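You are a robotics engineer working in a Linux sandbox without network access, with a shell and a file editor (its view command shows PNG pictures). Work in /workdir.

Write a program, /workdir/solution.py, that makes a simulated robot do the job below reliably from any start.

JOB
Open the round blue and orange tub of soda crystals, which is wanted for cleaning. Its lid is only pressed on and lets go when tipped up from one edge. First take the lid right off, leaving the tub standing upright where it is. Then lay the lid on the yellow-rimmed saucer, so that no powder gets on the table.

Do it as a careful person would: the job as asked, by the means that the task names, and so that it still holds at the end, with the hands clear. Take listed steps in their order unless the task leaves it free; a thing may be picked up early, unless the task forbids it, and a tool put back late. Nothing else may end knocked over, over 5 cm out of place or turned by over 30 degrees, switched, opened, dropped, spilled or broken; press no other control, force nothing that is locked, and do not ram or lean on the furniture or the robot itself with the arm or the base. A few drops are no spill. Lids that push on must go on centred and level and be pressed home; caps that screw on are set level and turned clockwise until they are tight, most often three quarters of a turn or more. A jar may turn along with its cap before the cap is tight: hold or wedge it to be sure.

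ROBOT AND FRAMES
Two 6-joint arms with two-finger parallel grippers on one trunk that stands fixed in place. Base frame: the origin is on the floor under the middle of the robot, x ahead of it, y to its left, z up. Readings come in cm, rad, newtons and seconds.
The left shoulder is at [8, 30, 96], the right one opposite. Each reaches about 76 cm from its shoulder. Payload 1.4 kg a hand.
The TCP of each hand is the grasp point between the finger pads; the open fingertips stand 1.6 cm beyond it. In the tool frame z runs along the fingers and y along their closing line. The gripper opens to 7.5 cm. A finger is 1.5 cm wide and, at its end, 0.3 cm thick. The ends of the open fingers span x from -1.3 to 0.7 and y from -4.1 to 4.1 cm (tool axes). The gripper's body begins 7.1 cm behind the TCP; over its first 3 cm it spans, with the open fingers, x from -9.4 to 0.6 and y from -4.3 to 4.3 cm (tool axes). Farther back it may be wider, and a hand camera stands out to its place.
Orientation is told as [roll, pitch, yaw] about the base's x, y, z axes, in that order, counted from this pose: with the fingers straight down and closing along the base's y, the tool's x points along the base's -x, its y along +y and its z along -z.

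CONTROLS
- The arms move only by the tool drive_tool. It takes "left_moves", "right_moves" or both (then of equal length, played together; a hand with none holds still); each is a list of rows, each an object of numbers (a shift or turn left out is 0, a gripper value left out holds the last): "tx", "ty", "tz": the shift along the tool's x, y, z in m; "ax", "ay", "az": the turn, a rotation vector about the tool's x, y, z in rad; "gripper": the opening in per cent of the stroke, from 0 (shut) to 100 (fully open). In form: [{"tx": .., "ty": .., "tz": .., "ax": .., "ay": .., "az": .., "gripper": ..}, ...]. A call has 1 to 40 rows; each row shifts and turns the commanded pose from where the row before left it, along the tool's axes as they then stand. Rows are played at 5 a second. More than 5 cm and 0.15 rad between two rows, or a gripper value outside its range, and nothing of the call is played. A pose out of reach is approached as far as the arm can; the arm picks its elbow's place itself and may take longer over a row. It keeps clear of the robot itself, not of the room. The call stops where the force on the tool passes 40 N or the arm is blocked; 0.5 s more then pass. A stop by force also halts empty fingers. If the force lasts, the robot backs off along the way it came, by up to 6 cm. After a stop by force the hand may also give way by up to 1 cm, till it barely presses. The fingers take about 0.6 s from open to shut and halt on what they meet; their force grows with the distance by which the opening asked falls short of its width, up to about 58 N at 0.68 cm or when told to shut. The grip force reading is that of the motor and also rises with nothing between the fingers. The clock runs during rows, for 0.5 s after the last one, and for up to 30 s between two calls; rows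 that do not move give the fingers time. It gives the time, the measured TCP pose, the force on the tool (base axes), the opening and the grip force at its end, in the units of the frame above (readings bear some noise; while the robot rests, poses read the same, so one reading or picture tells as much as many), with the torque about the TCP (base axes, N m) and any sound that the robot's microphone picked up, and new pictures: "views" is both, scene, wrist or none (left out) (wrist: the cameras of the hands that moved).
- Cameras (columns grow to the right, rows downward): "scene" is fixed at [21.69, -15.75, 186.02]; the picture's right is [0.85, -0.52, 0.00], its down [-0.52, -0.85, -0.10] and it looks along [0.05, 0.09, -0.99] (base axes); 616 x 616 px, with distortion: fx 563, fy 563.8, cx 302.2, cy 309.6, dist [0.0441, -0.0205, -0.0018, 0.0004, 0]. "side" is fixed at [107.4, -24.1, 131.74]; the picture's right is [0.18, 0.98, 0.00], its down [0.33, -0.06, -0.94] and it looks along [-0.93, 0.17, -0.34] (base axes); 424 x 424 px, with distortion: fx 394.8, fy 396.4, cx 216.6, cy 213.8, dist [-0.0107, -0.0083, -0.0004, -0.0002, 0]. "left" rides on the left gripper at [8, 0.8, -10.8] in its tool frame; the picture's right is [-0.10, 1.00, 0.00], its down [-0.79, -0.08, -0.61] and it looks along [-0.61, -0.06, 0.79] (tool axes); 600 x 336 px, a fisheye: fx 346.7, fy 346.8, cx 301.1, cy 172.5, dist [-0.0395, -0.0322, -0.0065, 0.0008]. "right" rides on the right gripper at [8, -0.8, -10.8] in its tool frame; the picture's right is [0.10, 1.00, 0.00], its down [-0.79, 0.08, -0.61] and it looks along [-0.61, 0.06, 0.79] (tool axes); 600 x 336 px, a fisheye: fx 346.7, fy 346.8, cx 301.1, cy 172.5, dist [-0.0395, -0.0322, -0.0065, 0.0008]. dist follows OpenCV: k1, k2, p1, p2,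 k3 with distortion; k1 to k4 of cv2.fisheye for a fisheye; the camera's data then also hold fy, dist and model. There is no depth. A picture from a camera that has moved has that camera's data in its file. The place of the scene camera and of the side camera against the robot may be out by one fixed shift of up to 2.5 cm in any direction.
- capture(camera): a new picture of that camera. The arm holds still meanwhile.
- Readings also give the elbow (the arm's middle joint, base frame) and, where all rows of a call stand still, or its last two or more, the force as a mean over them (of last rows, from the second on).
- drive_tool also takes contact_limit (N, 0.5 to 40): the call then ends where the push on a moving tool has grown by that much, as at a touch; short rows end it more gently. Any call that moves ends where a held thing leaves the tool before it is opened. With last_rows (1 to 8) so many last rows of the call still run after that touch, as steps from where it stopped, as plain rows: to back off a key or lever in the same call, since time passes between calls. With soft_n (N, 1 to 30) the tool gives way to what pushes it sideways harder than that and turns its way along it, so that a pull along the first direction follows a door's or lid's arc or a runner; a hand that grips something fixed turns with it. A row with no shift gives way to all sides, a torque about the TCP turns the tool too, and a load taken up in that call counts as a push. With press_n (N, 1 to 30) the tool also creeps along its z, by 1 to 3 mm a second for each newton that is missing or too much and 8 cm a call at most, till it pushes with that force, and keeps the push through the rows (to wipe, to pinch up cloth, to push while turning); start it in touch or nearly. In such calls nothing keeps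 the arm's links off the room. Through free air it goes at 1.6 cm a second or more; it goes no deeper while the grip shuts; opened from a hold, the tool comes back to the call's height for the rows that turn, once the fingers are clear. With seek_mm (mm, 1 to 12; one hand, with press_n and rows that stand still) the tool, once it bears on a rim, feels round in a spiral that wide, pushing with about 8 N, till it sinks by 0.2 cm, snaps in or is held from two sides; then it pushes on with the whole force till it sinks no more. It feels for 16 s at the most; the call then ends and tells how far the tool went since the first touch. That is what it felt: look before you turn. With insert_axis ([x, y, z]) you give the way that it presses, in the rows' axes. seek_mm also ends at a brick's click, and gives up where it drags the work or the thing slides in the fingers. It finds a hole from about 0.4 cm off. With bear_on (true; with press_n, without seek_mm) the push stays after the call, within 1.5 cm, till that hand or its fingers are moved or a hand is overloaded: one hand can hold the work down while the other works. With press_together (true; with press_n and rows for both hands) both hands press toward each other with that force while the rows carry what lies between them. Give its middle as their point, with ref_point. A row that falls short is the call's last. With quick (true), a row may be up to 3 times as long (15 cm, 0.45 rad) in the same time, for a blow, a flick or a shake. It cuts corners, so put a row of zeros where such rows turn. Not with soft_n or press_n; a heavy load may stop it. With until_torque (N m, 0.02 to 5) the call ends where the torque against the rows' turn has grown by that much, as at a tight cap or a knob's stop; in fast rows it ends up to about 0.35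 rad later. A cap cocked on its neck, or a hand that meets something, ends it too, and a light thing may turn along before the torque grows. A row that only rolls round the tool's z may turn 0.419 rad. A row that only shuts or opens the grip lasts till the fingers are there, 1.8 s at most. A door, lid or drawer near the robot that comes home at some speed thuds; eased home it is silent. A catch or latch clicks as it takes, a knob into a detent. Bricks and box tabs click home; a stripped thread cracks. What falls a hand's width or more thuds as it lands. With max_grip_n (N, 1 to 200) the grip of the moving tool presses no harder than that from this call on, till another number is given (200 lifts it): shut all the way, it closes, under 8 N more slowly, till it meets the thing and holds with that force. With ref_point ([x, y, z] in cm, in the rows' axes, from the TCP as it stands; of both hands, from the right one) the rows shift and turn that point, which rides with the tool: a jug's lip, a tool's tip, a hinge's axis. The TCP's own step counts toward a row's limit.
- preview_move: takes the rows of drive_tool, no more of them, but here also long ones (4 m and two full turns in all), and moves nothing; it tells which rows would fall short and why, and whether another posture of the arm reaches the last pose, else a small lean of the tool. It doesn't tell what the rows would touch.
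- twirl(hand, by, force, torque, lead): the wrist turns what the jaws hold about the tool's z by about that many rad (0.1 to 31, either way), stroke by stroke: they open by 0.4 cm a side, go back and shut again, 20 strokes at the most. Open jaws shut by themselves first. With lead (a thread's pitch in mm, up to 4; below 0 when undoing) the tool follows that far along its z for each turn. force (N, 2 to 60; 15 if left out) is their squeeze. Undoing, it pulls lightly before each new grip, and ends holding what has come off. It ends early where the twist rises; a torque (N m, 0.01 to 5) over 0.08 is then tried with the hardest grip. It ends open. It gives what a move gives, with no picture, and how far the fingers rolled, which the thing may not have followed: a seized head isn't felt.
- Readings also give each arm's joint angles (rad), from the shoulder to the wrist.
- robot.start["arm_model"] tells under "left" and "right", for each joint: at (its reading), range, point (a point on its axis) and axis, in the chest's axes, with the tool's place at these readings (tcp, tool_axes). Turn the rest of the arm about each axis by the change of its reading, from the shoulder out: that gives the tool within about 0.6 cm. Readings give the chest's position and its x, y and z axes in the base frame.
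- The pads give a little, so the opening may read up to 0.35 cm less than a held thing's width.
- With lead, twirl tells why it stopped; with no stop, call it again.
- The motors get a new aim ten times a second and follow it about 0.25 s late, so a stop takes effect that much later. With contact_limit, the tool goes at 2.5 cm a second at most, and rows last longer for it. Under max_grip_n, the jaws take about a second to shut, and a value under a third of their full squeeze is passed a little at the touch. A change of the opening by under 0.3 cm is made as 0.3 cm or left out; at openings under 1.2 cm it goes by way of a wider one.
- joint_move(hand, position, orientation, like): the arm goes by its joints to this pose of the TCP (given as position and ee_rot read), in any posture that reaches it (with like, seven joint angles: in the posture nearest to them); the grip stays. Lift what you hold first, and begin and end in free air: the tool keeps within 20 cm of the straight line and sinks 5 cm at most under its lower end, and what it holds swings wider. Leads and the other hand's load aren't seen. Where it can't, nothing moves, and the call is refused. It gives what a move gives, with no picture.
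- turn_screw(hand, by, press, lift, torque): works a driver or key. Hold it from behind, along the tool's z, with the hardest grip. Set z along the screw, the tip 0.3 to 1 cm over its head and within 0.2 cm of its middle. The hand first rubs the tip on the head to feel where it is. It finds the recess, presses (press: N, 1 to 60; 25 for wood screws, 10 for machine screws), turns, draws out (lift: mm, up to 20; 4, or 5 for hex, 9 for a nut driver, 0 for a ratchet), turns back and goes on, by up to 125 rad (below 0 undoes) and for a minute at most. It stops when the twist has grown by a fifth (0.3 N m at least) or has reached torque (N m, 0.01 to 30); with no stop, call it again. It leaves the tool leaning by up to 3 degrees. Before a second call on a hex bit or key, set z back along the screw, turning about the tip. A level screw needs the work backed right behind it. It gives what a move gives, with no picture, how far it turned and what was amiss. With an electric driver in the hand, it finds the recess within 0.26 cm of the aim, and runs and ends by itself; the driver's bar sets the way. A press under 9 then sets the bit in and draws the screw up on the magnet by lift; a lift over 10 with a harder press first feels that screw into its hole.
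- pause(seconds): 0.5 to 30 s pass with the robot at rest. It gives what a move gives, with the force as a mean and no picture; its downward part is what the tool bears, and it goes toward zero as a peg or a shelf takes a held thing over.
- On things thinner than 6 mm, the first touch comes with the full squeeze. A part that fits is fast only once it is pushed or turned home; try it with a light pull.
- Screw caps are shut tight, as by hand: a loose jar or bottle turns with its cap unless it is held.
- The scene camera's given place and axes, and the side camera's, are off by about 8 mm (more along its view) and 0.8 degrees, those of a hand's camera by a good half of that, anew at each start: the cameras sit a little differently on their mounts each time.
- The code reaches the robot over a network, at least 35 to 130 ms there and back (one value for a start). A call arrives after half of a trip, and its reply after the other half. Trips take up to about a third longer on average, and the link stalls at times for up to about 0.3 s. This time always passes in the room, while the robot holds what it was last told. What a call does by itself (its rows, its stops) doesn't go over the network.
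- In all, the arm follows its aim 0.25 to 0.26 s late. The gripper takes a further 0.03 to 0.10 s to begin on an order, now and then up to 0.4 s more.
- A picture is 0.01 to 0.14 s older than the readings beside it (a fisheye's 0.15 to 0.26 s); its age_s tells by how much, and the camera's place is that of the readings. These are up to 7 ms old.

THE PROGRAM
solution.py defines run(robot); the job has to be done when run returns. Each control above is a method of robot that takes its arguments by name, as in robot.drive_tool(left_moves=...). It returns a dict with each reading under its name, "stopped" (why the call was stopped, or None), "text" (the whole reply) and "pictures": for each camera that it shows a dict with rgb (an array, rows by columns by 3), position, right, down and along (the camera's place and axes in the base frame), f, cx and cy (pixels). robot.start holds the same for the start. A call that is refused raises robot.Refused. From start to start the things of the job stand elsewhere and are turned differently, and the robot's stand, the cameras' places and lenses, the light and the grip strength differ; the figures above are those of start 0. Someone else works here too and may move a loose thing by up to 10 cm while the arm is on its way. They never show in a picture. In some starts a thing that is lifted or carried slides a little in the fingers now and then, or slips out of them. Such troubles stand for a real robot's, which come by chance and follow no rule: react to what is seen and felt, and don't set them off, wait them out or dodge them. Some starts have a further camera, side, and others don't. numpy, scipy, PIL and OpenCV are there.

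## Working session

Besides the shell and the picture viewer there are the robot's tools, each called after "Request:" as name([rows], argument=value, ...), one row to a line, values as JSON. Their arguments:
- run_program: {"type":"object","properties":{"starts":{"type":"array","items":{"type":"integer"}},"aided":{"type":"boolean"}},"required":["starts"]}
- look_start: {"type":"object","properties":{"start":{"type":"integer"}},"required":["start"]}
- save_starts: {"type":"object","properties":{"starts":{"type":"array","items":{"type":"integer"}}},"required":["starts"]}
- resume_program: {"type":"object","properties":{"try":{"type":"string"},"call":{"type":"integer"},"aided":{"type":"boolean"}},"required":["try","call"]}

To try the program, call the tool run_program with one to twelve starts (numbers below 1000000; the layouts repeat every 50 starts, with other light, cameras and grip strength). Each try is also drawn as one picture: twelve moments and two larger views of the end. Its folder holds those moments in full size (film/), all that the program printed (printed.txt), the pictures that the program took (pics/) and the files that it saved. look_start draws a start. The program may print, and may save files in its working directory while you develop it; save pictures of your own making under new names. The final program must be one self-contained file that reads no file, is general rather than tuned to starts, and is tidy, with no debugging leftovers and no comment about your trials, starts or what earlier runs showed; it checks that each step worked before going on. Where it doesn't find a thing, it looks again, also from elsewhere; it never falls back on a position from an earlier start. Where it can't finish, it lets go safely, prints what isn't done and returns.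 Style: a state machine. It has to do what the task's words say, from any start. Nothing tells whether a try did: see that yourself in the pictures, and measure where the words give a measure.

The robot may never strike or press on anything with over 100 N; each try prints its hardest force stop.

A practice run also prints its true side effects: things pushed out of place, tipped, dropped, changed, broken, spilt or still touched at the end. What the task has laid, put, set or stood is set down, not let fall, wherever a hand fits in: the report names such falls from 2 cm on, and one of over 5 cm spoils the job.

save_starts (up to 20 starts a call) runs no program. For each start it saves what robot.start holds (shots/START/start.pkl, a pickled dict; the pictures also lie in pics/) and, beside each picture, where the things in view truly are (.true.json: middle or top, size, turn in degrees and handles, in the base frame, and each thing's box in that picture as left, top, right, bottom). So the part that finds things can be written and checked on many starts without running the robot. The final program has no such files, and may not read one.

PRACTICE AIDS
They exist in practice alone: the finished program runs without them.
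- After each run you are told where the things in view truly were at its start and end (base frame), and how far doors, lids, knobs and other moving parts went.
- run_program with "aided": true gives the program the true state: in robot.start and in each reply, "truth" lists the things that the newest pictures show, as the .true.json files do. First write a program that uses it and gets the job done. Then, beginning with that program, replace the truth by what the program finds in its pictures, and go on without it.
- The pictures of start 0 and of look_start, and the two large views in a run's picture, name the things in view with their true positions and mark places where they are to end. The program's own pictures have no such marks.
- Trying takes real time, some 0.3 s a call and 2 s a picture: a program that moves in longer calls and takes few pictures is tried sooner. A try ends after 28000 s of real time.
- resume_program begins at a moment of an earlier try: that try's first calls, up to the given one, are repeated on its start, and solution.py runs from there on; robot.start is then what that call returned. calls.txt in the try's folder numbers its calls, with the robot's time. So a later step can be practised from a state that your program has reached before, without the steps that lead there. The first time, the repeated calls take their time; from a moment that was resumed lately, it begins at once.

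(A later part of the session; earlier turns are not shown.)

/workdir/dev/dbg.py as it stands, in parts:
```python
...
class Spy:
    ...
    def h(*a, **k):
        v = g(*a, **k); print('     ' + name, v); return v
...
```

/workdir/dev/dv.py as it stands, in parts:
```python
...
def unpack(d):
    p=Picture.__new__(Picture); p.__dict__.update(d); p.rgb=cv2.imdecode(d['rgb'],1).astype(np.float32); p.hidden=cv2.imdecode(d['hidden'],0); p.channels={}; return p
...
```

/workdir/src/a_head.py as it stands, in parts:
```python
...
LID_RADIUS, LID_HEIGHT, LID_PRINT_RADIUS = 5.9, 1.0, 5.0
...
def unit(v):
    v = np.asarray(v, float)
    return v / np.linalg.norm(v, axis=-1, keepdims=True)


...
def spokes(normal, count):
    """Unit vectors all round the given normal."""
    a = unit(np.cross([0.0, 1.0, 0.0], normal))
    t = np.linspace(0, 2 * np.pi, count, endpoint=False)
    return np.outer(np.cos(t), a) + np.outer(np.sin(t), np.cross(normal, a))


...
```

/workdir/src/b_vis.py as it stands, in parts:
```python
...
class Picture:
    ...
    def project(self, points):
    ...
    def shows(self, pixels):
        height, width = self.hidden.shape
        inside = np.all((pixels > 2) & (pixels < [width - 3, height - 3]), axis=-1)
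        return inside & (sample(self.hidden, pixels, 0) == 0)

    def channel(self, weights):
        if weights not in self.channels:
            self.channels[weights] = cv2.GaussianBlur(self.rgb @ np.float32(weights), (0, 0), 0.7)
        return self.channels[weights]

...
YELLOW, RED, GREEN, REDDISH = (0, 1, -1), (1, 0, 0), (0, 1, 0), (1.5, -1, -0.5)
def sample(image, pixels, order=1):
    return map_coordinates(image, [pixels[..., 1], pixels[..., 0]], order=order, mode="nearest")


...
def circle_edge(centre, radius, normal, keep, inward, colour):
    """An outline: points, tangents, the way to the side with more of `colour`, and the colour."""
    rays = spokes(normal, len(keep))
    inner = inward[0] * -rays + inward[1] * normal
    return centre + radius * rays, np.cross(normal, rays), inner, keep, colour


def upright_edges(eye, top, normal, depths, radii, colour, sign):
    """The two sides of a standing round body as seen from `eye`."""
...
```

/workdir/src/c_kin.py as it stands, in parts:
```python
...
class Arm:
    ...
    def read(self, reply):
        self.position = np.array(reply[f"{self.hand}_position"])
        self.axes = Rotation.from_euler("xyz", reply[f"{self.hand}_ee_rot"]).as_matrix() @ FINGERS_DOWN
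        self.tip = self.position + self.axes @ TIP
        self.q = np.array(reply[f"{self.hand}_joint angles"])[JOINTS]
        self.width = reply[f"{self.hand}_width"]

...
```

```bash
cd /workdir && cat > dev/t13.py <<'E'
exec(open('dev/dv.py').read())
F=[]
for r in glob.glob('runs/016_*/fits.pkl'): F+=[f for f in pickle.load(open(r,'rb')) if f['outline']=='tub_outline' and f['truth']['lid']['centre'][2]<99.25 or f['outline']=='tub_outline' and False]
print(len(F))
names='skirt_h top_in top_dn print_r lab_top lab_bot r_top r_foot side_r'.split()
G=np.array([1.0,0.04,0.04,5.0,1.65,10.8,5.5,4.95,5.9])
def outl(g):
    def o(eye,top,normal):
        wr=lambda d: np.interp(d,[0.4,11.1],g[6:8])
        facing, above = spokes(normal, 90) @ (eye - top), (eye - top) @ normal
        near, far = facing > LID_RADIUS + 1, facing < LID_RADIUS - 1
        upper = far & (above > 1.2) | near & (above < 0.2)
        n2=facing > LID_RADIUS + 1.5; depths = np.linspace(2.2 + 0.08 * max(above, 0), 9.8, 22)
        return [circle_edge(top - g[0] * normal, LID_RADIUS, normal, near, (0, 1), YELLOW),
            circle_edge(top - g[2] * normal, LID_RADIUS - g[1], normal, upper, (0, -1), YELLOW),
            circle_edge(top, g[3], normal, np.full(90, above > 4), (-1, 0), YELLOW),
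            *upright_edges(eye, top, normal, np.linspace(0.3, 0.8, 4), np.full(4, g[8]), YELLOW, 1),
            circle_edge(top - g[4] * normal, wr(g[4]), normal, n2 & (above < 0.45 * facing - 3), (0, 1), RED),
            circle_edge(top - g[5] * normal, wr(g[5]), normal, n2, (0, -1), RED),
            *upright_edges(eye, top, normal, depths, wr(depths), REDDISH, -1)]
    return o
def hits(p,o,top,nrm,span=4):
    steps=np.arange(-span,span+.01,0.25); N=[];H=[];U=[];K=[]
    for k,(points,tangents,inward,keep,colour) in enumerate(o(p.position,top,nrm)):
        px=p.project(points); al=unit(p.project(points+.02*tangents)-px+1e-9); out=al[:,::-1]*[1,-1]
        out*=np.where((out*(p.project(points+.02*inward)-px)).sum(1)>0,-1,1)[:,None]
        pr=sample(p.channel(colour),px[:,None]+out[:,None]*steps[:,None]); d=pr[:,:-8]-pr[:,8:]; at=d.argmax(1)
        N.append(out);H.append(px+out*steps[4:-4][at][:,None]);U.append(keep&p.shows(px)&(d.max(1)>12)&(at>0)&(at<d.shape[1]-1));K.append(np.full(len(px),k))
    U=np.concatenate(U); return U,np.vstack(N)[U],np.vstack(H)[U],np.concatenate(K)[U]
P=[unpack(f['pic']) for f in F]; X=[np.r_[f['fit'][0],f['fit'][1][:2]] for f in F]
from scipy.sparse import lil_matrix
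for it in range(4):
    Hs=[hits(p,outl(G),x[:3],unit([*x[3:],1]),6 if it<2 else 4) for p,x in zip(P,X)]
    def res(v):
        o=outl(v[:9]); r=[]
        for i,(p,(U,N,H,K)) in enumerate(zip(P,Hs)):
            x=v[9+5*i:14+5*i]; r.append(((p.project(np.vstack([e[0] for e in o(p.position,x[:3],unit([*x[3:],1]))])[U])-H)*N).sum(1))
        return np.concatenate(r)
    n=[len(h[2]) for h in Hs]; S=lil_matrix((sum(n),9+5*len(P))); S[:,:9]=1; c=np.r_[0,np.cumsum(n)]
    for i in range(len(P)): S[c[i]:c[i+1],9+5*i:14+5*i]=1
    r=least_squares(res,np.r_[G,np.concatenate(X)],jac_sparsity=S,loss='soft_l1',f_scale=0.6,x_scale='jac',max_nfev=15)
    G=r.x[:9]; X=list(r.x[9:].reshape(-1,5)); K=np.concatenate([h[3] for h in Hs])
    print(dict(zip(names,G.round(2))),[ (k,int((K==k).sum()),round(np.median(r.fun[K==k]),2),round(np.median(np.abs(r.fun[K==k])),2)) for k in range(9)] if it==3 else '')
for f,x in zip(F,X): print(f['n'],f['fit'][0],x[:3]-f['fit'][0],np.degrees(x[3:]-f['fit'][1][:2]))
E
python3 dev/t13.py | sed 's/np.float64//g'
```

```text
22
{'skirt_h': (0.75), 'top_in': (-0.01), 'top_dn': (-0.13), 'print_r': (4.95), 'lab_top': (1.35), 'lab_bot': (10.65), 'r_top': (5.56), 'r_foot': (5.0), 'side_r': (5.95)} 
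{'skirt_h': (0.74), 'top_in': (-0.0), 'top_dn': (-0.14), 'print_r': (4.96), 'lab_top': (1.33), 'lab_bot': (10.64), 'r_top': (5.54), 'r_foot': (4.99), 'side_r': (5.94)} 
{'skirt_h': (0.74), 'top_in': (0.01), 'top_dn': (-0.14), 'print_r': (4.95), 'lab_top': (1.33), 'lab_bot': (10.62), 'r_top': (5.54), 'r_foot': (4.99), 'side_r': (5.94)} 
{'skirt_h': (0.74), 'top_in': (0.01), 'top_dn': (-0.14), 'print_r': (4.95), 'lab_top': (1.33), 'lab_bot': (10.63), 'r_top': (5.54), 'r_foot': (4.99), 'side_r': (5.93)} [(0, 541, (-0.01), (0.25)), (1, 628, (-0.0), (0.25)), (2, 635, (-0.0), (0.24)), (3, 63, (0.23), (0.26)), (4, 43, (-0.26), (0.26)), (5, 319, (0.0), (0.24)), (6, 620, (-0.0), (0.24)), (7, 290, (0.02), (0.27)), (8, 171, (-0.01), (0.48))]
2 [ 51.37 -11.78 100.12] [ 0.02 -0.09 -0.12] [ 0.07 -0.46]
3 [ 51.44 -10.79 100.35] [-0.16 -0.08 -0.09] [-0.95 -0.92]
5 [ 51.06 -11.85 100.33] [ 0.01 -0.06 -0.13] [-0.22 -0.43]
6 [ 51.47 -10.75 100.36] [-0.14 -0.07 -0.1 ] [-0.95 -0.81]
9 [ 50.75 -11.68 100.57] [-0.05 -0.12 -0.21] [-0.16  0.53]
13 [ 50.64 -11.71 100.66] [ 0.   -0.07 -0.18] [0.32 0.45]
15 [ 50.78 -10.95 100.08] [-0.06 -0.02 -0.2 ] [-0.42 -0.68]
19 [ 50.66 -11.14 100.26] [ 0.05  0.04 -0.24] [-0.2  -0.52]
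39 [ 50.86 -11.52 100.64] [-0.02 -0.12 -0.2 ] [0.09 0.2 ]
41 [ 50.74 -11.26 100.27] [-0.01  0.02 -0.22] [-0.44 -0.56]
63 [ 51.15 -11.45 100.65] [-0.05 -0.16 -0.22] [-0.17  0.12]
65 [ 50.94 -11.21 100.28] [-0.    0.02 -0.22] [-0.47 -0.62]
87 [ 51.48 -11.4  100.66] [-0.04 -0.15 -0.22] [-0.11  0.16]
89 [ 51.34 -11.13 100.25] [ 0.01  0.02 -0.22] [-0.48 -0.58]
2 [ 58.61  -9.39 100.26] [0.02 0.13 0.01] [-0.14  0.39]
3 [60.21 -7.68 99.59] [-0.01 -0.02 -0.07] [ 0.83 -0.2 ]
5 [ 58.92  -8.88 100.55] [ 0.01 -0.02 -0.1 ] [-0.35 -0.41]
6 [60.39 -7.52 99.86] [-0.1  -0.09 -0.11] [-1.08 -0.92]
9 [ 59.33  -8.56 100.73] [-0.03 -0.15 -0.21] [0.09 0.29]
11 [ 59.3   -8.6  100.72] [ 0.03 -0.07 -0.18] [0.59 0.5 ]
13 [59.63 -8.07 99.68] [ 0.05  0.04 -0.23] [-0.38 -0.52]
16 [59.61 -8.03 99.85] [ 0.06  0.06 -0.24] [-0.24 -0.48]
```

```bash
cd /workdir && ls && cat mk.sh && wc -l src/*.py dev/*.py
```

```text
__pycache__
dev
mk.sh
mont.py
pics
pl.sh
runs
sheet.py
shots
show.py
solution.py
src
start0
tab.py
v
#!/bin/sh
# mk.sh [extra files]: build solution.py; no extras = the final form
cd /workdir && cat src/a_head.py src/b_vis.py src/c_kin.py src/d_plan.py src/e_job.py "$@" > solution.py && python3 -m py_compile solution.py && wc -l solution.py
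   87 src/a_head.py
  256 src/b_vis.py
  213 src/c_kin.py
  155 src/d_plan.py
  195 src/e_job.py
   65 dev/dbg.py
   21 dev/dv.py
   26 dev/e1.py
   28 dev/e2.py
   25 dev/e3.py
   28 dev/e4.py
   31 dev/e5.py
   28 dev/e6.py
   18 dev/e7.py
   29 dev/e8.py
   36 dev/e9.py
  150 dev/lib.py
   19 dev/t1.py
   16 dev/t10.py
    8 dev/t11.py
   23 dev/t12.py
   44 dev/t13.py
    6 dev/t2.py
   13 dev/t3.py
   15 dev/t4.py
   29 dev/t5.py
   59 dev/t6.py
   32 dev/t7.py
    7 dev/t8.py
   26 dev/t9.py
   62 dev/vis.py
 1750 total
```

```bash
cd /workdir && cat src/a_head.py src/b_vis.py
```

```text
"""Open the tub of soda crystals and lay its lid on the saucer.

The tub is wider than a gripper opens, and a hand on the lid only holds the lid shut. So
both hands clamp the tub's wall between their fingertips, and one of them opens its jaws
under the lid's skirt: the lower finger stays on the wall while the upper one tips the lid
up. One hand then pinches the rim of the loose lid, carries it over and lays it down.

Lengths are in cm, angles in rad, forces in N.
"""
from dataclasses import dataclass

import cv2
import numpy as np
from scipy.ndimage import map_coordinates
from scipy.optimize import least_squares
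from scipy.spatial.transform import Rotation

# The things. Heights on the tub count from the top of its lid.
LID_RADIUS, LID_HEIGHT, LID_PRINT_RADIUS = 5.9, 1.0, 5.0
TUB_HEIGHT, TUB_TOP_RADIUS, TUB_FOOT_RADIUS = 11.1, 5.5, 4.95
LABEL_TOP, LABEL_BOTTOM = 1.65, 10.8
SAUCER_RADIUS, SAUCER_HEIGHT = 7.0, 1.9

# The robot.
HANDS = ("left", "right")
JOINTS = [0, 1, 3, 4, 5, 6]
STIFFNESS = np.array([80.0, 80.0, 80.0, 15.0, 15.0, 15.0])  # N m / rad
STROKE = 7.5
TIP = np.array([-0.15, 0.0, 1.55])  # middle of the fingers' ends, tool axes
TIP_HALF_WIDTH = 0.6
# A finger's outline in the hand camera's view, tool axes, y counted from its pad.
FINGER = np.array([[0.6, 2.24, -5.0], [0.6, 1.55, -3.3], [0.6, 0.76, -1.5], [0.6, 0.26, 1.1],
                   [0.47, 0.15, 1.53], [0.47, 0.0, 1.53], [-0.79, 0.0, 1.3], [-2.55, 0.0, -1.0],
                   [-3.78, 0.0, -3.0]])
# Balls (tool axes, radius) that stand for the gripper's body, its camera and its motor.
HULL = np.array([[x, y, z, 0.3] for x in (0.4, -9.2) for y in (-4, 4) for z in (-7.3, -10)]
                + [[8, 0, -10.8, 2.4], [-4.4, 0, -13, 3], [-4.4, 0, -18, 3], [*TIP, 1]])
FINGERS_DOWN = np.diag([-1.0, 1.0, -1.0])
UP = np.array([0.0, 0.0, 1.0])


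# ---------------------------------------------------------------- geometry

def unit(v):
    v = np.asarray(v, float)
    return v / np.linalg.norm(v, axis=-1, keepdims=True)


def turn(vector):
    return cv2.Rodrigues(np.asarray(vector, float))[0]


def turn_vector(matrix):
    return Rotation.from_matrix(matrix).as_rotvec()


def heading(azimuth):
    return np.array([np.cos(azimuth), np.sin(azimuth), 0.0])


def azimuth_of(v):
    return np.arctan2(v[1], v[0])


def flat_distance(a, b):
    return float(np.hypot(a[0] - b[0], a[1] - b[1]))


def spokes(normal, count):
    """Unit vectors all round the given normal."""
    a = unit(np.cross([0.0, 1.0, 0.0], normal))
    t = np.linspace(0, 2 * np.pi, count, endpoint=False)
    return np.outer(np.cos(t), a) + np.outer(np.sin(t), np.cross(normal, a))


def side_grip(azimuth, dip, side):
    """Tool axes with the fingers one above the other, dipping below the horizontal."""
    z = heading(azimuth) * np.cos(dip) - UP * np.sin(dip)
    y = side * unit(UP - z * z[2])
    return np.column_stack([np.cross(y, z), y, z])


def wall_radius(depth):
    """The tub's radius this far under the top of its lid."""
    return np.interp(depth, [0.4, TUB_HEIGHT], [TUB_TOP_RADIUS, TUB_FOOT_RADIUS])


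# ---------------------------------------------------------------- seeing

class Picture:
    """A picture with its camera model; `hidden` marks pixels covered by the own fingers."""

    def __init__(self, data):
        self.rgb = np.asarray(data["rgb"], np.float32)
        self.position = np.array(data["position"], float)
        self.axes = np.array([data["right"], data["down"], data["along"]], float)
        self.focal = np.array([data["f"], data.get("fy", data["f"])])
        self.centre = np.array([data["cx"], data["cy"]])
        self.dist = np.r_[data.get("dist", []), np.zeros(5)]
        self.fisheye = data.get("model") == "fisheye"
        self.hidden = np.zeros(self.rgb.shape[:2], np.uint8)
        self.channels = {}

    def project(self, points):
        x, y, z = np.moveaxis((np.asarray(points) - self.position) @ self.axes.T, -1, 0)
        d = self.dist
        if self.fisheye:
            r = np.hypot(x, y) + 1e-9
            t = np.minimum(np.arctan2(r, z), 1.2)
            k = t * np.polyval([d[3], d[2], d[1], d[0], 1.0], t * t) / r
            u, v = x * k, y * k
        else:
            x, y = (np.clip(a / np.maximum(z, 1e-3), -1.2, 1.2) for a in (x, y))
            r2 = x * x + y * y
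            k = np.polyval([d[4], d[1], d[0], 1.0], r2)
            u = x * k + 2 * d[2] * x * y + d[3] * (r2 + 2 * x * x)
            v = y * k + d[2] * (r2 + 2 * y * y) + 2 * d[3] * x * y
        return np.stack([u, v], -1) * self.focal + self.centre

    def shows(self, pixels):
        height, width = self.hidden.shape
        inside = np.all((pixels > 2) & (pixels < [width - 3, height - 3]), axis=-1)
        return inside & (sample(self.hidden, pixels, 0) == 0)

    def channel(self, weights):
        if weights not in self.channels:
            self.channels[weights] = cv2.GaussianBlur(self.rgb @ np.float32(weights), (0, 0), 0.7)
        return self.channels[weights]

    def hide(self, points):
        hull = cv2.convexHull(np.int32(self.project(points)))
        cv2.fillConvexPoly(self.hidden, hull, 1)
        cv2.polylines(self.hidden, [hull], True, 1, 7)


YELLOW, RED, GREEN, REDDISH = (0, 1, -1), (1, 0, 0), (0, 1, 0), (1.5, -1, -0.5)


def sample(image, pixels, order=1):
    return map_coordinates(image, [pixels[..., 1], pixels[..., 0]], order=order, mode="nearest")


@dataclass
class Disc:
    """A bright disc with a yellowish rim, as it appears on a level plane."""
    centre: np.ndarray
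    radius: float
    score: float
    band: float  # how far the rim's colour reaches inward: high on the lid, nil on the saucer
    eye: np.ndarray

    def placed(self, radius):
        """Where its middle is if it really has this radius."""
        return self.eye + (self.centre - self.eye) * radius / self.radius


def find_discs(picture, height, cell=0.25):
    """The discs in a picture, best first, from a plan view of the plane at this height."""
    xs, ys = np.arange(15, 105, cell), np.arange(-60, 60, cell)
    grid = np.stack(np.meshgrid(xs, ys, [height]), -1)[:, :, 0]
    pixels = picture.project(grid)
    seen = picture.shows(pixels).astype(np.float32)
    green, yellow = (sample(picture.channel(c), pixels) for c in (GREEN, YELLOW))
    darkest = sample(cv2.GaussianBlur(picture.rgb.min(2), (0, 0), 1.5), pixels)
    white = np.percentile(darkest[seen > 0], 99.7) if seen.any() else 255.0
    bright = np.clip((darkest - 0.72 * white) / (0.18 * white + 1), 0, 1) * seen
    gy, gx = np.gradient(green)
    soft = seen / (np.hypot(gx, gy) + 3)
    ridge = np.clip((yellow - cv2.GaussianBlur(yellow, (0, 0), 4)) / 8, -1, 1) * seen
    size = int(8.5 / cell)
    ox, oy = np.meshgrid(*[np.arange(-size, size + 1) * cell] * 2)
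    rho = np.hypot(ox, oy) + 1e-6

    def spread(image, kernel, total):
        return cv2.filter2D(np.float32(image), -1, np.float32(kernel / total.sum()),
                            borderType=cv2.BORDER_CONSTANT)

    radii = np.arange(5.0, 8.0, 0.125)
    middle = spread(bright, rho < 3.8, rho < 3.8)
    scores = []
    for radius in radii:
        ring, rim = (np.exp(-((rho - r) / cell) ** 2) for r in (radius, radius - 0.25))
        edge = -spread(gx * soft, ring * ox / rho, ring) - spread(gy * soft, ring * oy / rho, ring)
        scores.append((edge + 0.6 * spread(ridge, rim, rim)) * (0.3 + 0.7 * middle))
    scores = np.array(scores)
    best, discs = scores.max(0), []
    while best.max() > 0.42 and len(discs) < 4:
        row, col = np.unravel_index(best.argmax(), best.shape)
        centre, radius = grid[row, col], radii[scores[:, row, col].argmax()]
        rings = centre + spokes(UP, 48) * radius * np.array([0.4, 0.6, 0.89, 0.92])[:, None, None]
        tint = np.median(sample(picture.channel(YELLOW), picture.project(rings)), axis=1)
        discs.append(Disc(centre, radius, best.max(), tint[2:].mean() - tint[:2].mean(),
                          picture.position))
        best[np.linalg.norm(grid - centre, axis=-1) < 8] = 0
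    return discs


@dataclass
class Fit:
    """A round thing: the middle of its top, its axis, and how much of its outline was found."""
    top: np.ndarray
    normal: np.ndarray
    found: int
    share: float


def circle_edge(centre, radius, normal, keep, inward, colour):
    """An outline: points, tangents, the way to the side with more of `colour`, and the colour."""
    rays = spokes(normal, len(keep))
    inner = inward[0] * -rays + inward[1] * normal
    return centre + radius * rays, np.cross(normal, rays), inner, keep, colour


def upright_edges(eye, top, normal, depths, radii, colour, sign):
    """The two sides of a standing round body as seen from `eye`."""
    away = eye - top - normal * ((eye - top) @ normal)
    cosine = np.clip(radii / np.linalg.norm(away), 0, 0.99)[:, None]
    across = np.cross(normal, unit(away))
    edges = []
    for side in (1, -1):
        rays = cosine * unit(away) + side * np.sqrt(1 - cosine ** 2) * across
        points = top - np.outer(depths, normal) + radii[:, None] * rays
        edges.append((points, np.tile(normal, (len(depths), 1)), -sign * rays,
                      np.ones(len(depths), bool), colour))
    return edges


def lid_outline(eye, top, normal):
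    facing, above = spokes(normal, 90) @ (eye - top), (eye - top) @ normal
    near, far = facing > LID_RADIUS + 1, facing < LID_RADIUS - 1
    upper = far & (above > 1.2) | near & (above < 0.2)
    depths = np.linspace(0.3, 0.8, 4)
    return [circle_edge(top - LID_HEIGHT * normal, LID_RADIUS, normal, near, (0, 1), YELLOW),
            circle_edge(top - 0.04 * normal, LID_RADIUS - 0.04, normal, upper, (0, -1), YELLOW),
            circle_edge(top, LID_PRINT_RADIUS, normal, np.full(90, above > 4), (-1, 0), YELLOW),
            *upright_edges(eye, top, normal, depths, np.full(4, LID_RADIUS), YELLOW, 1)]


def body_outline(eye, top, normal):
    facing, above = spokes(normal, 90) @ (eye - top), (eye - top) @ normal
    near = facing > LID_RADIUS + 1.5
    depths = np.linspace(2.2 + 0.08 * max(above, 0), 9.8, 22)
    return [circle_edge(top - LABEL_TOP * normal, wall_radius(LABEL_TOP), normal,
                        near & (above < 0.45 * facing - 3), (0, 1), RED),
            circle_edge(top - LABEL_BOTTOM * normal, wall_radius(LABEL_BOTTOM), normal, near,
                        (0, -1), RED),
            *upright_edges(eye, top, normal, depths, wall_radius(depths), REDDISH, -1)]


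def tub_outline(eye, top, normal):
    return lid_outline(eye, top, normal) + body_outline(eye, top, normal)


def saucer_outline(eye, top, normal):
    return [circle_edge(top, SAUCER_RADIUS, normal, np.ones(90, bool), (1, 0), GREEN)]


def contrast(picture, outline, top, normal, shifts):
    """How well the picture's colours agree with an outline, for each of its shifts."""
    total, count = 0.0, 0
    for points, _, inward, keep, colour in outline(picture.position, top, normal):
        points, inward = points[keep][::2] + shifts[:, None], 0.35 * inward[keep][::2]
        inner, outer = picture.project(points + inward), picture.project(points - inward)
        step = sample(picture.channel(colour), inner, 0) - sample(picture.channel(colour), outer, 0)
        total += (np.tanh(step / 40) * (picture.shows(inner) & picture.shows(outer))).sum(1)
        count += len(inward)
    return total / max(count, 1)


def search(picture, outline, top, normal, span):
    """The place within `span` of a guess where an outline suits the picture best."""
    along = unit(top - picture.position)
    across = np.arange(-span, span + 0.01, 0.4)
    grid = np.stack(np.meshgrid(across, across, across[1::3]), -1).reshape(-1, 3)
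    shifts = grid @ np.vstack([spokes(along, 4)[:2], along])
    shifts = shifts[np.abs(shifts[:, 2]) < 4.5]
    return top + shifts[contrast(picture, outline, top, normal, shifts).argmax()]


def fit_outline(picture, outline, top, normal=UP, reach=(14, 8, 4, 3), slack=1.0, lean=0.06):
    """Pull a model's outline on to the picture's edges, searching `reach` pixels per round."""
    tilts = spokes(normal, 4)[:2]
    state = np.r_[top, 0.0, 0.0]

    def edges(x):
        return outline(picture.position, x[:3], unit(normal + x[3:] @ tilts))

    for span in reach:
        steps = np.arange(-span - 1.5, span + 1.51, 0.5)
        normals, hits, usable, visible = [], [], [], 0
        for points, tangents, inward, keep, colour in edges(state):
            pixels = picture.project(points)
            along = unit(picture.project(points + 0.02 * tangents) - pixels + 1e-9)
            out = along[:, ::-1] * [1, -1]
            inner = picture.project(points + 0.02 * inward) - pixels
            out *= np.where((out * inner).sum(1) > 0, -1, 1)[:, None]
            profile = sample(picture.channel(colour), pixels[:, None] + out[:, None] * steps[:, None])
            drop, offsets = profile[:, :-4] - profile[:, 4:], steps[2:-2]
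            at = (drop * (1 - 0.4 * np.abs(offsets) / span))[:, 1:-1].argmax(1) + 1
            before, peak, after = (drop[np.arange(len(at)), at + k] for k in (-1, 0, 1))
            fine = np.clip(0.25 * (before - after) / np.minimum(before - 2 * peak + after, -1e-6),
                           -0.5, 0.5)
            hit = pixels + out * (offsets[at] + fine)[:, None]
            keep = keep & picture.shows(pixels)
            visible += keep.sum()
            normals.append(out)
            hits.append(hit)
            usable.append(keep & picture.shows(hit) & (peak > 10))
        usable = np.concatenate(usable)
        if usable.sum() < 15:
            return Fit(state[:3], normal, 0, 0.0)
        normals, hits = np.vstack(normals)[usable], np.vstack(hits)[usable]

        def misfit(x):
            points = np.vstack([edge[0] for edge in edges(x)])[usable]
            return np.r_[((picture.project(points) - hits) * normals).sum(1),
                         (x[:3] - top) / slack, x[3:] / lean]

        result = least_squares(misfit, state, loss="cauchy", f_scale=max(0.7, span / 4),
                               x_scale=[1, 1, 1, 0.1, 0.1], max_nfev=12)
        state = result.x
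    found = int((np.abs(result.fun[:-5]) < 1.5).sum())
    return Fit(state[:3], unit(normal + state[3:] @ tilts), found, found / visible)




def finger_match(picture, position, axes, width, shifts):
    """How well the fingers' outline lies on edges if the camera is shifted so (tool axes)."""
    steps = np.diff(FINGER, axis=0)
    counts = np.ceil(np.linalg.norm(steps, axis=1) * 1.5 + 1).astype(int)
    points = np.vstack([a + np.outer((np.arange(n) + 0.5) / n, step)
                        for a, step, n in zip(FINGER, steps, counts)]) + [0, width / 2, 0]
    points, tangents = (np.vstack([v, v * [1, -1, 1]]) @ axes.T
                        for v in (points, np.repeat(unit(steps), counts, axis=0)))
    points = points + position
    along = unit(picture.project(points + 0.02 * tangents) - picture.project(points))
    pixels = picture.project(points - (shifts @ axes.T)[:, None])
    edge = 0.0
    for colour in (RED, GREEN):
        gy, gx = np.gradient(cv2.GaussianBlur(np.sqrt(picture.channel(colour)), (0, 0), 0.8))
        edge += np.abs(sample(gx, pixels) * along[:, 1] - sample(gy, pixels) * along[:, 0])
    return (edge / (edge + 0.6)).mean(1)
```

```bash
cd /workdir && cat src/c_kin.py
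```

```text
# ---------------------------------------------------------------- the arms

class Kinematics:
    """A swivel, three parallel pitch joints, and a wrist whose yaw and roll axes meet."""

    STRAIGHT = np.array([0, 0, np.pi / 2, 0, np.pi / 2, 0])

    def __init__(self, start, hand):
        model, chest = start["arm_model"][hand], np.array(start["chest axes"])
        self.at = np.array(model["at"])[JOINTS]
        self.low, self.high = np.array(model["range"])[JOINTS].T
        self.axis = unit(np.array(model["axis"])[JOINTS] @ chest)
        self.point = start["chest position"] + np.array(model["point"])[JOINTS] @ chest
        self.tcp = start["chest position"] + np.array(model["tcp"]) @ chest
        self.tool = Rotation.from_matrix((np.array(model["tool_axes"]) @ chest).T).as_matrix()

        position, self.level, points, axes = self.chain(self.STRAIGHT)
        wrist = points[4] + axes[4] * (axes[4] @ (points[5] - points[4]))
        self.wrist = self.level.T @ (wrist - position)
        self.signs = np.sign([axes[0, 2], axes[1, 1], axes[2, 1], axes[3, 1], axes[4, 2], axes[5, 0]])
        self.links = np.diff(np.vstack([points[:4], wrist]), axis=0) @ [1j, 0, 1]

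    def chain(self, q):
        """The tool's position and axes, and a point and the axis of each joint."""
        rotation, shift, points, axes = np.eye(3), np.zeros(3), [], []
        for point, axis, angle in zip(self.point, self.axis, q - self.at):
            points.append(rotation @ point + shift)
            axes.append(rotation @ axis)
            rotation = rotation @ turn(axis * angle)
            shift = points[-1] - rotation @ point
        return rotation @ self.tcp + shift, rotation @ self.tool, np.array(points), np.array(axes)

    def pose(self, q):
        return self.chain(q)[:2]

    def solve(self, position, axes):
        """The joint angles for a pose, elbow up and whatever their limits; None if too far."""
        reach = position + axes @ self.wrist - self.point[0]
        swivel = azimuth_of(reach)
        pitch, yaw, roll = Rotation.from_matrix(
            turn(-swivel * UP) @ axes @ self.level.T).as_euler("YZX")
        foot, upper, fore, hand = self.links
        goal = reach[2] + 1j * np.hypot(*reach[:2]) - foot - hand * np.exp(1j * pitch)
        cosine = (abs(goal) ** 2 - abs(upper) ** 2 - abs(fore) ** 2) / (2 * abs(upper * fore))
        if abs(cosine) > 1:
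            return None
        elbow = np.arccos(cosine) - np.angle(fore / upper)
        shoulder = np.angle(goal / (upper + fore * np.exp(1j * elbow)))
        angles = [swivel, shoulder, elbow, pitch - shoulder - elbow, yaw, roll]
        return self.STRAIGHT + self.signs * angles

    def margin(self, q):
        """How far the joints are from their limits, a stretched elbow and a locked wrist."""
        if q is None:
            return -1.0
        return min(*(q - self.low), *(self.high - q), q[2] - 0.4, np.sin(q[4]) - 0.2)

    def give(self, q, force):
        """By how much the soft joints must be aimed beyond q for the tips to push so."""
        position, tool, points, axes = self.chain(q)
        return np.cross(axes, position + tool @ TIP - points) @ force / 100 / STIFFNESS

    def balls(self, q):
        """Centres and radii of balls that stand for the hand and the forearm."""
        position, tool, points, _ = self.chain(q)
        forearm = np.linspace(points[3], points[2], 4)
        return np.vstack([position + HULL[:, :3] @ tool.T, forearm]), np.r_[HULL[:, 3], [3.3] * 4]

    def lowest(self, q):
        centres, radii = self.balls(q)
        return (centres[:, 2] - radii).min()


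class Setback(Exception):
    """A step did not work out."""


class Arm:
    """One arm: its readings, its aim, and what its camera has told about its errors."""

    def __init__(self, robot, hand):
        self.robot, self.hand = robot, hand
        self.kin = Kinematics(robot.start, hand)
        self.read(robot.start)
        self.aim = self.q
        self.lean = np.eye(3)  # turns true directions into those of the readings
        self.mount = np.zeros(3)  # the camera's true place against its given one, tool axes
        self.finger_views = []
        self.calibrate(Picture(robot.start["pictures"][hand]))

    def read(self, reply):
        self.position = np.array(reply[f"{self.hand}_position"])
        self.axes = Rotation.from_euler("xyz", reply[f"{self.hand}_ee_rot"]).as_matrix() @ FINGERS_DOWN
        self.tip = self.position + self.axes @ TIP
        self.q = np.array(reply[f"{self.hand}_joint angles"])[JOINTS]
        self.width = reply[f"{self.hand}_width"]

    def calibrate(self, picture):
        """Place the camera on its mount by where it sees the open fingers."""
        self.finger_views.append((picture, self.position, self.axes, self.width))
        self.mount = np.zeros(3)
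        for step, count in ((0.08, 19), (0.025, 4)):
            line = np.arange(-count, count + 1) * step
            grid = np.stack(np.meshgrid(line, line, line[1::2]), -1).reshape(-1, 3)
            shifts = self.mount + grid @ picture.axes @ self.axes
            self.mount = shifts[sum(finger_match(*v, shifts) for v in self.finger_views).argmax()]

    def picture(self):
        data = self.robot.capture(camera=self.hand)["pictures"][self.hand]
        if self.width > STROKE - 0.5 and len(self.finger_views) < 2:
            self.calibrate(Picture(data))
        picture = Picture(data)
        picture.position += self.axes @ self.mount
        finger = np.vstack([FINGER, [[0.8, 2.4, -7], [-9, 0, -7]]]) + [0, self.width / 2, 0]
        body = np.array([[x, y, z] for x in (1.5, -9) for y in (-6, 6) for z in (-6.6, -9)])
        for part in (finger, finger * [1, -1, 1], body):
            picture.hide(self.position + part @ self.axes.T)
        return picture

    def apparent(self, point):
        return self.tip + self.lean @ (point - self.tip)

    def actual(self, point):
        return self.tip + self.lean.T @ (point - self.tip)

    def angles(self, tip, axes):
        """The joint readings at which the fingertips are at `tip` and the tool truly has `axes`."""
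        axes = self.lean @ axes
        q = self.kin.solve(tip - axes @ TIP, axes)
        if q is None or np.any(q < self.kin.low - 0.05) or np.any(q > self.kin.high + 0.05):
            raise Setback(f"the {self.hand} arm does not reach")
        return q

    def straight(self, tip, axes):
        """Aims that take the fingertips along a line, keeping the present lead over the joints."""
        here = self.lean.T @ self.axes
        swing, lead = turn_vector(axes @ here.T), self.aim - self.angles(self.tip, here)
        parts = np.linspace(0, 1, int(np.linalg.norm(tip - self.tip) / 2) + 2)[1:]
        return [lead + self.angles(self.tip + f * (tip - self.tip), turn(f * swing) @ here)
                for f in parts]

    def overhead(self, goal, floor):
        """Aims that lead to `goal` with the whole hand above `floor` on the way."""
        path, start = [self.aim], self.kin.pose(self.aim)
        for rise in np.arange(1.5, floor - self.kin.lowest(self.aim) + 1.5, 1.5):
            q = self.kin.solve(start[0] + rise * UP, start[1])
            if q is None or np.any(q < self.kin.low + 0.03) or np.any(q > self.kin.high - 0.03):
                break
            path.append(q)
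        for q in np.linspace(path[-1], goal, 14)[:-1]:
            while self.kin.lowest(q) < floor and q[1] > self.kin.low[1] + 0.1:
                q[1] -= 0.01
            path.append(q)
        return path + [goal]

    def course(self, path, pace):
        """A path cut fine, and how many rows it takes to get to each of its points."""
        path = np.clip([self.aim, *path], self.kin.low + 0.01, self.kin.high - 0.01)
        fine = np.vstack([self.aim, *(np.linspace(a, b, 4)[1:] for a, b in zip(path, path[1:]))])
        poses = [self.kin.pose(q) for q in fine]
        steps = [max(np.linalg.norm(b[0] - a[0]) / pace,
                     np.linalg.norm(turn_vector(b[1] @ a[1].T)) / 0.11, 1e-6)
                 for a, b in zip(poses, poses[1:])]
        return fine, np.r_[0, np.cumsum(steps)]

    def rows(self, aims, width):
        poses, rows = [self.kin.pose(q) for q in (self.aim, *aims)], []
        for (a, axes), (b, then) in zip(poses, poses[1:]):
            step = np.r_[axes.T @ (b - a) / 100, turn_vector(axes.T @ then)]
            rows.append(dict(zip(("tx", "ty", "tz", "ax", "ay", "az"), step.tolist())))
            if width is not None:
                rows[-1]["gripper"] = float(np.clip(100 * width / STROKE, 0, 100))
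        return rows


class Arms:
    """Both arms, driven alone or together along paths of joint angles."""

    def __init__(self, robot):
        self.robot = robot
        self.both = [Arm(robot, hand) for hand in HANDS]

    def drive(self, paths, widths=None, pace=3.5, rest=1, **options):
        courses = {arm: arm.course(path, pace) for arm, path in paths.items()}
        count = max(int(np.ceil(rows[-1])) for _, rows in courses.values())
        parts = np.r_[np.linspace(0, 1, max(count, 1) + 1)[1:], [1] * rest]
        for chunk in np.array_split(parts, (len(parts) + 39) // 40):
            moves = {}
            for arm, (fine, rows) in courses.items():
                aims = np.column_stack([np.interp(chunk * rows[-1], rows, joint) for joint in fine.T])
                moves[f"{arm.hand}_moves"] = arm.rows(aims, (widths or {}).get(arm))
                arm.aim = aims[-1]
            reply = self.robot.drive_tool(**moves, **options)
            for arm in self.both:
                arm.read(reply)
                if reply["stopped"]:
                    arm.aim = arm.q
            if reply["stopped"]:
                raise Setback(reply["stopped"])

    def settle(self, poses, tolerance=0.2, **options):
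        """Bring the fingertips to their poses, making up for sag and friction."""
        for _ in range(4):
            self.drive({arm: arm.straight(*pose) for arm, pose in poses.items()}, **options)
            poses = {arm: pose for arm, pose in poses.items()
                     if np.linalg.norm((arm.tip - pose[0]) * [0.6, 0.6, 1]) > tolerance}
            if not poses:
                return

    def grip(self, arm, width, **options):
        self.drive({arm: []}, {arm: width}, **options)
```

```bash
cd /workdir && cat src/d_plan.py
```

```text
# ---------------------------------------------------------------- planning

SQUEEZE = 20.0
PRY_DEPTH, PRY_WIDTH, PRY_LEAN = 2.7, 1.3, np.radians(6.5)
PINCH_DEPTH, PINCH_WIDTH = 0.4, 2.8
LAY_DIP = np.radians(18)
STANDOFF = 2.5
PARKED = np.array([0.0, -0.15, 1.65, 1.0, np.pi / 2, 0.0])


@dataclass
class Approach:
    """How a hand comes at the tub: the way it pushes, its axes, and how far under the lid's top."""
    arm: Arm
    inward: np.ndarray
    axes: np.ndarray
    depth: float

    def pose(self, top, gap=0.0, rise=0.0):
        corner = self.axes[:, 0] * TIP_HALF_WIDTH * np.clip(8 * self.inward @ self.axes[:, 0], -1, 1)
        touch = top - (wall_radius(self.depth) + gap) * self.inward + (rise - self.depth) * UP
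        return touch - corner, self.axes

    def lookout(self, top):
        """A pose above all things from which the hand's camera has the whole tub in view."""
        ahead, aside = (unit(self.axes[:, k] * [1, 1, 0]) for k in (2, 0))
        return top - 10.5 * ahead + 2 * aside + (9.5 + 17 * min(self.axes[2, 2], 0.1)) * UP, self.axes


@dataclass
class Layout:
    """The top of the tub's lid, the middle of the saucer's rim, and other things near by."""
    tub: np.ndarray
    saucer: np.ndarray
    others: list

    def clearance(self, centres, radii):
        """The least room between these balls and the table, the things and the robot's trunk."""
        table = self.tub[2] - TUB_HEIGHT
        rooms = [centres[:, 2] - table, np.maximum(centres[:, 0] - 15, centres[:, 2] - 103)]
        things = [(self.tub, LID_RADIUS, TUB_HEIGHT), (self.saucer, SAUCER_RADIUS + 2, SAUCER_HEIGHT),
                  *((other, 7.0, 5.5) for other in self.others)]
        for middle, radius, height in things:
            outside = np.linalg.norm(centres[:, :2] - middle[:2], axis=1) - radius
            rooms.append(np.maximum(outside, centres[:, 2] - table - height))
        return (np.array(rooms) - radii).min()


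def hardship(arm, layout, poses, force=None):
    """How badly the poses suit an arm, the first being that of its work; inf if they can't be had."""
    kin, cost = arm.kin, 0.0
    for index, (tip, axes) in enumerate(poses):
        q = kin.solve(tip - axes @ TIP, axes)
        margin = kin.margin(q)
        if margin < 0:
            return np.inf
        if index == 0:
            centres, radii = kin.balls(q)
            body = np.linalg.norm(centres - tip, axis=1) > 1
            room = layout.clearance(centres[body], radii[body])
            if room < 0.5:
                return np.inf
            cost += 0.5 * max(2.5 - room, 0)
            if force is not None:
                give = kin.give(q, force)
                margin = min(margin, kin.margin(q + give) + 0.1)
                cost += 25 * max(np.abs(give).max() - 0.14, 0)
        cost += 20 * max(0.3 - margin, 0) ** 2
    return cost


def pry_grips(azimuth):
    """Tool axes, and their drawbacks, with which only the lower finger meets the wall."""
    inward = heading(azimuth)
    for slant in np.radians(np.arange(-40, 41, 10)):
        for sway in np.radians([0, 8, 16] if slant else [0]):
            y = unit(UP - inward * np.tan(PRY_LEAN) + np.cross(UP, inward) * np.tan(sway) * np.sign(slant))
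            z = heading(azimuth + slant)
            z = unit(z - UP * (z @ y) / y[2])
            for side in (1, -1):
                yield np.column_stack([np.cross(side * y, z), side * y, z]), slant ** 2 + 2 * sway


def brace_grips(azimuth):
    for slant in np.radians(np.arange(-50, 51, 12.5)):
        for dip in np.radians([12, 22, 32]):
            for side in (1, -1):
                yield side_grip(azimuth + slant, dip, side), 0.6 * slant ** 2 + abs(dip - 0.38)


def best_approach(arm, layout, azimuth, grips, force):
    best = np.inf, None
    for axes, cost in grips(azimuth):
        approach = Approach(arm, heading(azimuth), axes, PRY_DEPTH)
        if cost < best[0]:
            poses = (approach.pose(layout.tub), approach.pose(layout.tub, STANDOFF),
                     approach.lookout(layout.tub))
            cost += hardship(arm, layout, poses, force * approach.inward)
        if cost < best[0]:
            best = cost, approach
    return best


def plan_clamp(arms, layout, force):
    """The prying and the bracing hand's approaches, from opposite sides of the tub."""
    best = np.inf, None, None
    for azimuth in np.radians(np.arange(-155, -24, 7.5)):
        sides = list(zip(arms, (azimuth, azimuth + np.pi)))
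        for (prier, way), (bracer, counter) in (sides, sides[::-1]):
            cost, pry = best_approach(prier, layout, way, pry_grips, force)
            cost += 0.5 * (heading(way) @ unit(layout.saucer - layout.tub) > 0.3)
            if cost < best[0]:
                extra, brace = best_approach(bracer, layout, counter, brace_grips, force)
                if cost + extra < best[0]:
                    best = cost + extra, pry, brace
    if best[1] is None:
        raise Setback("the hands cannot get at the tub from two sides")
    return best


def laying_pose(saucer, axes, lid_offset, rise=0.0):
    """Where the fingertips are when the lid they hold hangs over the saucer's middle."""
    return saucer - axes @ lid_offset + rise * UP, axes


def plan_lay(arm, layout, side, lid_offset):
    best = np.inf, None
    for azimuth in np.radians(np.arange(-120, 121, 10)):
        axes = side_grip(azimuth, LAY_DIP, side)
        poses = [laying_pose(layout.saucer, axes, lid_offset, rise) for rise in (1.0, 15.0)]
        cost = hardship(arm, layout, [*poses, (poses[0][0] - 5 * axes[:, 2], axes)])
        facing = heading(azimuth) @ unit(layout.saucer - layout.tub)
        cost += max(facing, 0) * max(34 - flat_distance(layout.saucer, layout.tub), 0) / 8
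        if cost < best[0]:
            best = cost, axes
    return best


def plan_pinch(arms, layout):
    """The approach of the hand that is to take the lid by its rim and carry it."""
    best = np.inf, None
    for arm in arms:
        for side in (1, -1):
            laying, _ = plan_lay(arm, layout, side, np.array([0, 0, TUB_TOP_RADIUS]))
            for azimuth in np.radians(np.arange(-120, 121, 7.5)):
                pinch = Approach(arm, heading(azimuth), side_grip(azimuth, 0.04, side), PINCH_DEPTH)
                poses = pinch.pose(layout.tub), pinch.pose(layout.tub, 3.5), pinch.lookout(layout.tub)
                cost = laying + hardship(arm, layout, poses)
                if cost < best[0]:
                    best = cost, pinch
    if best[1] is None:
        raise Setback("no hand can take the lid to the saucer")
    return best
```

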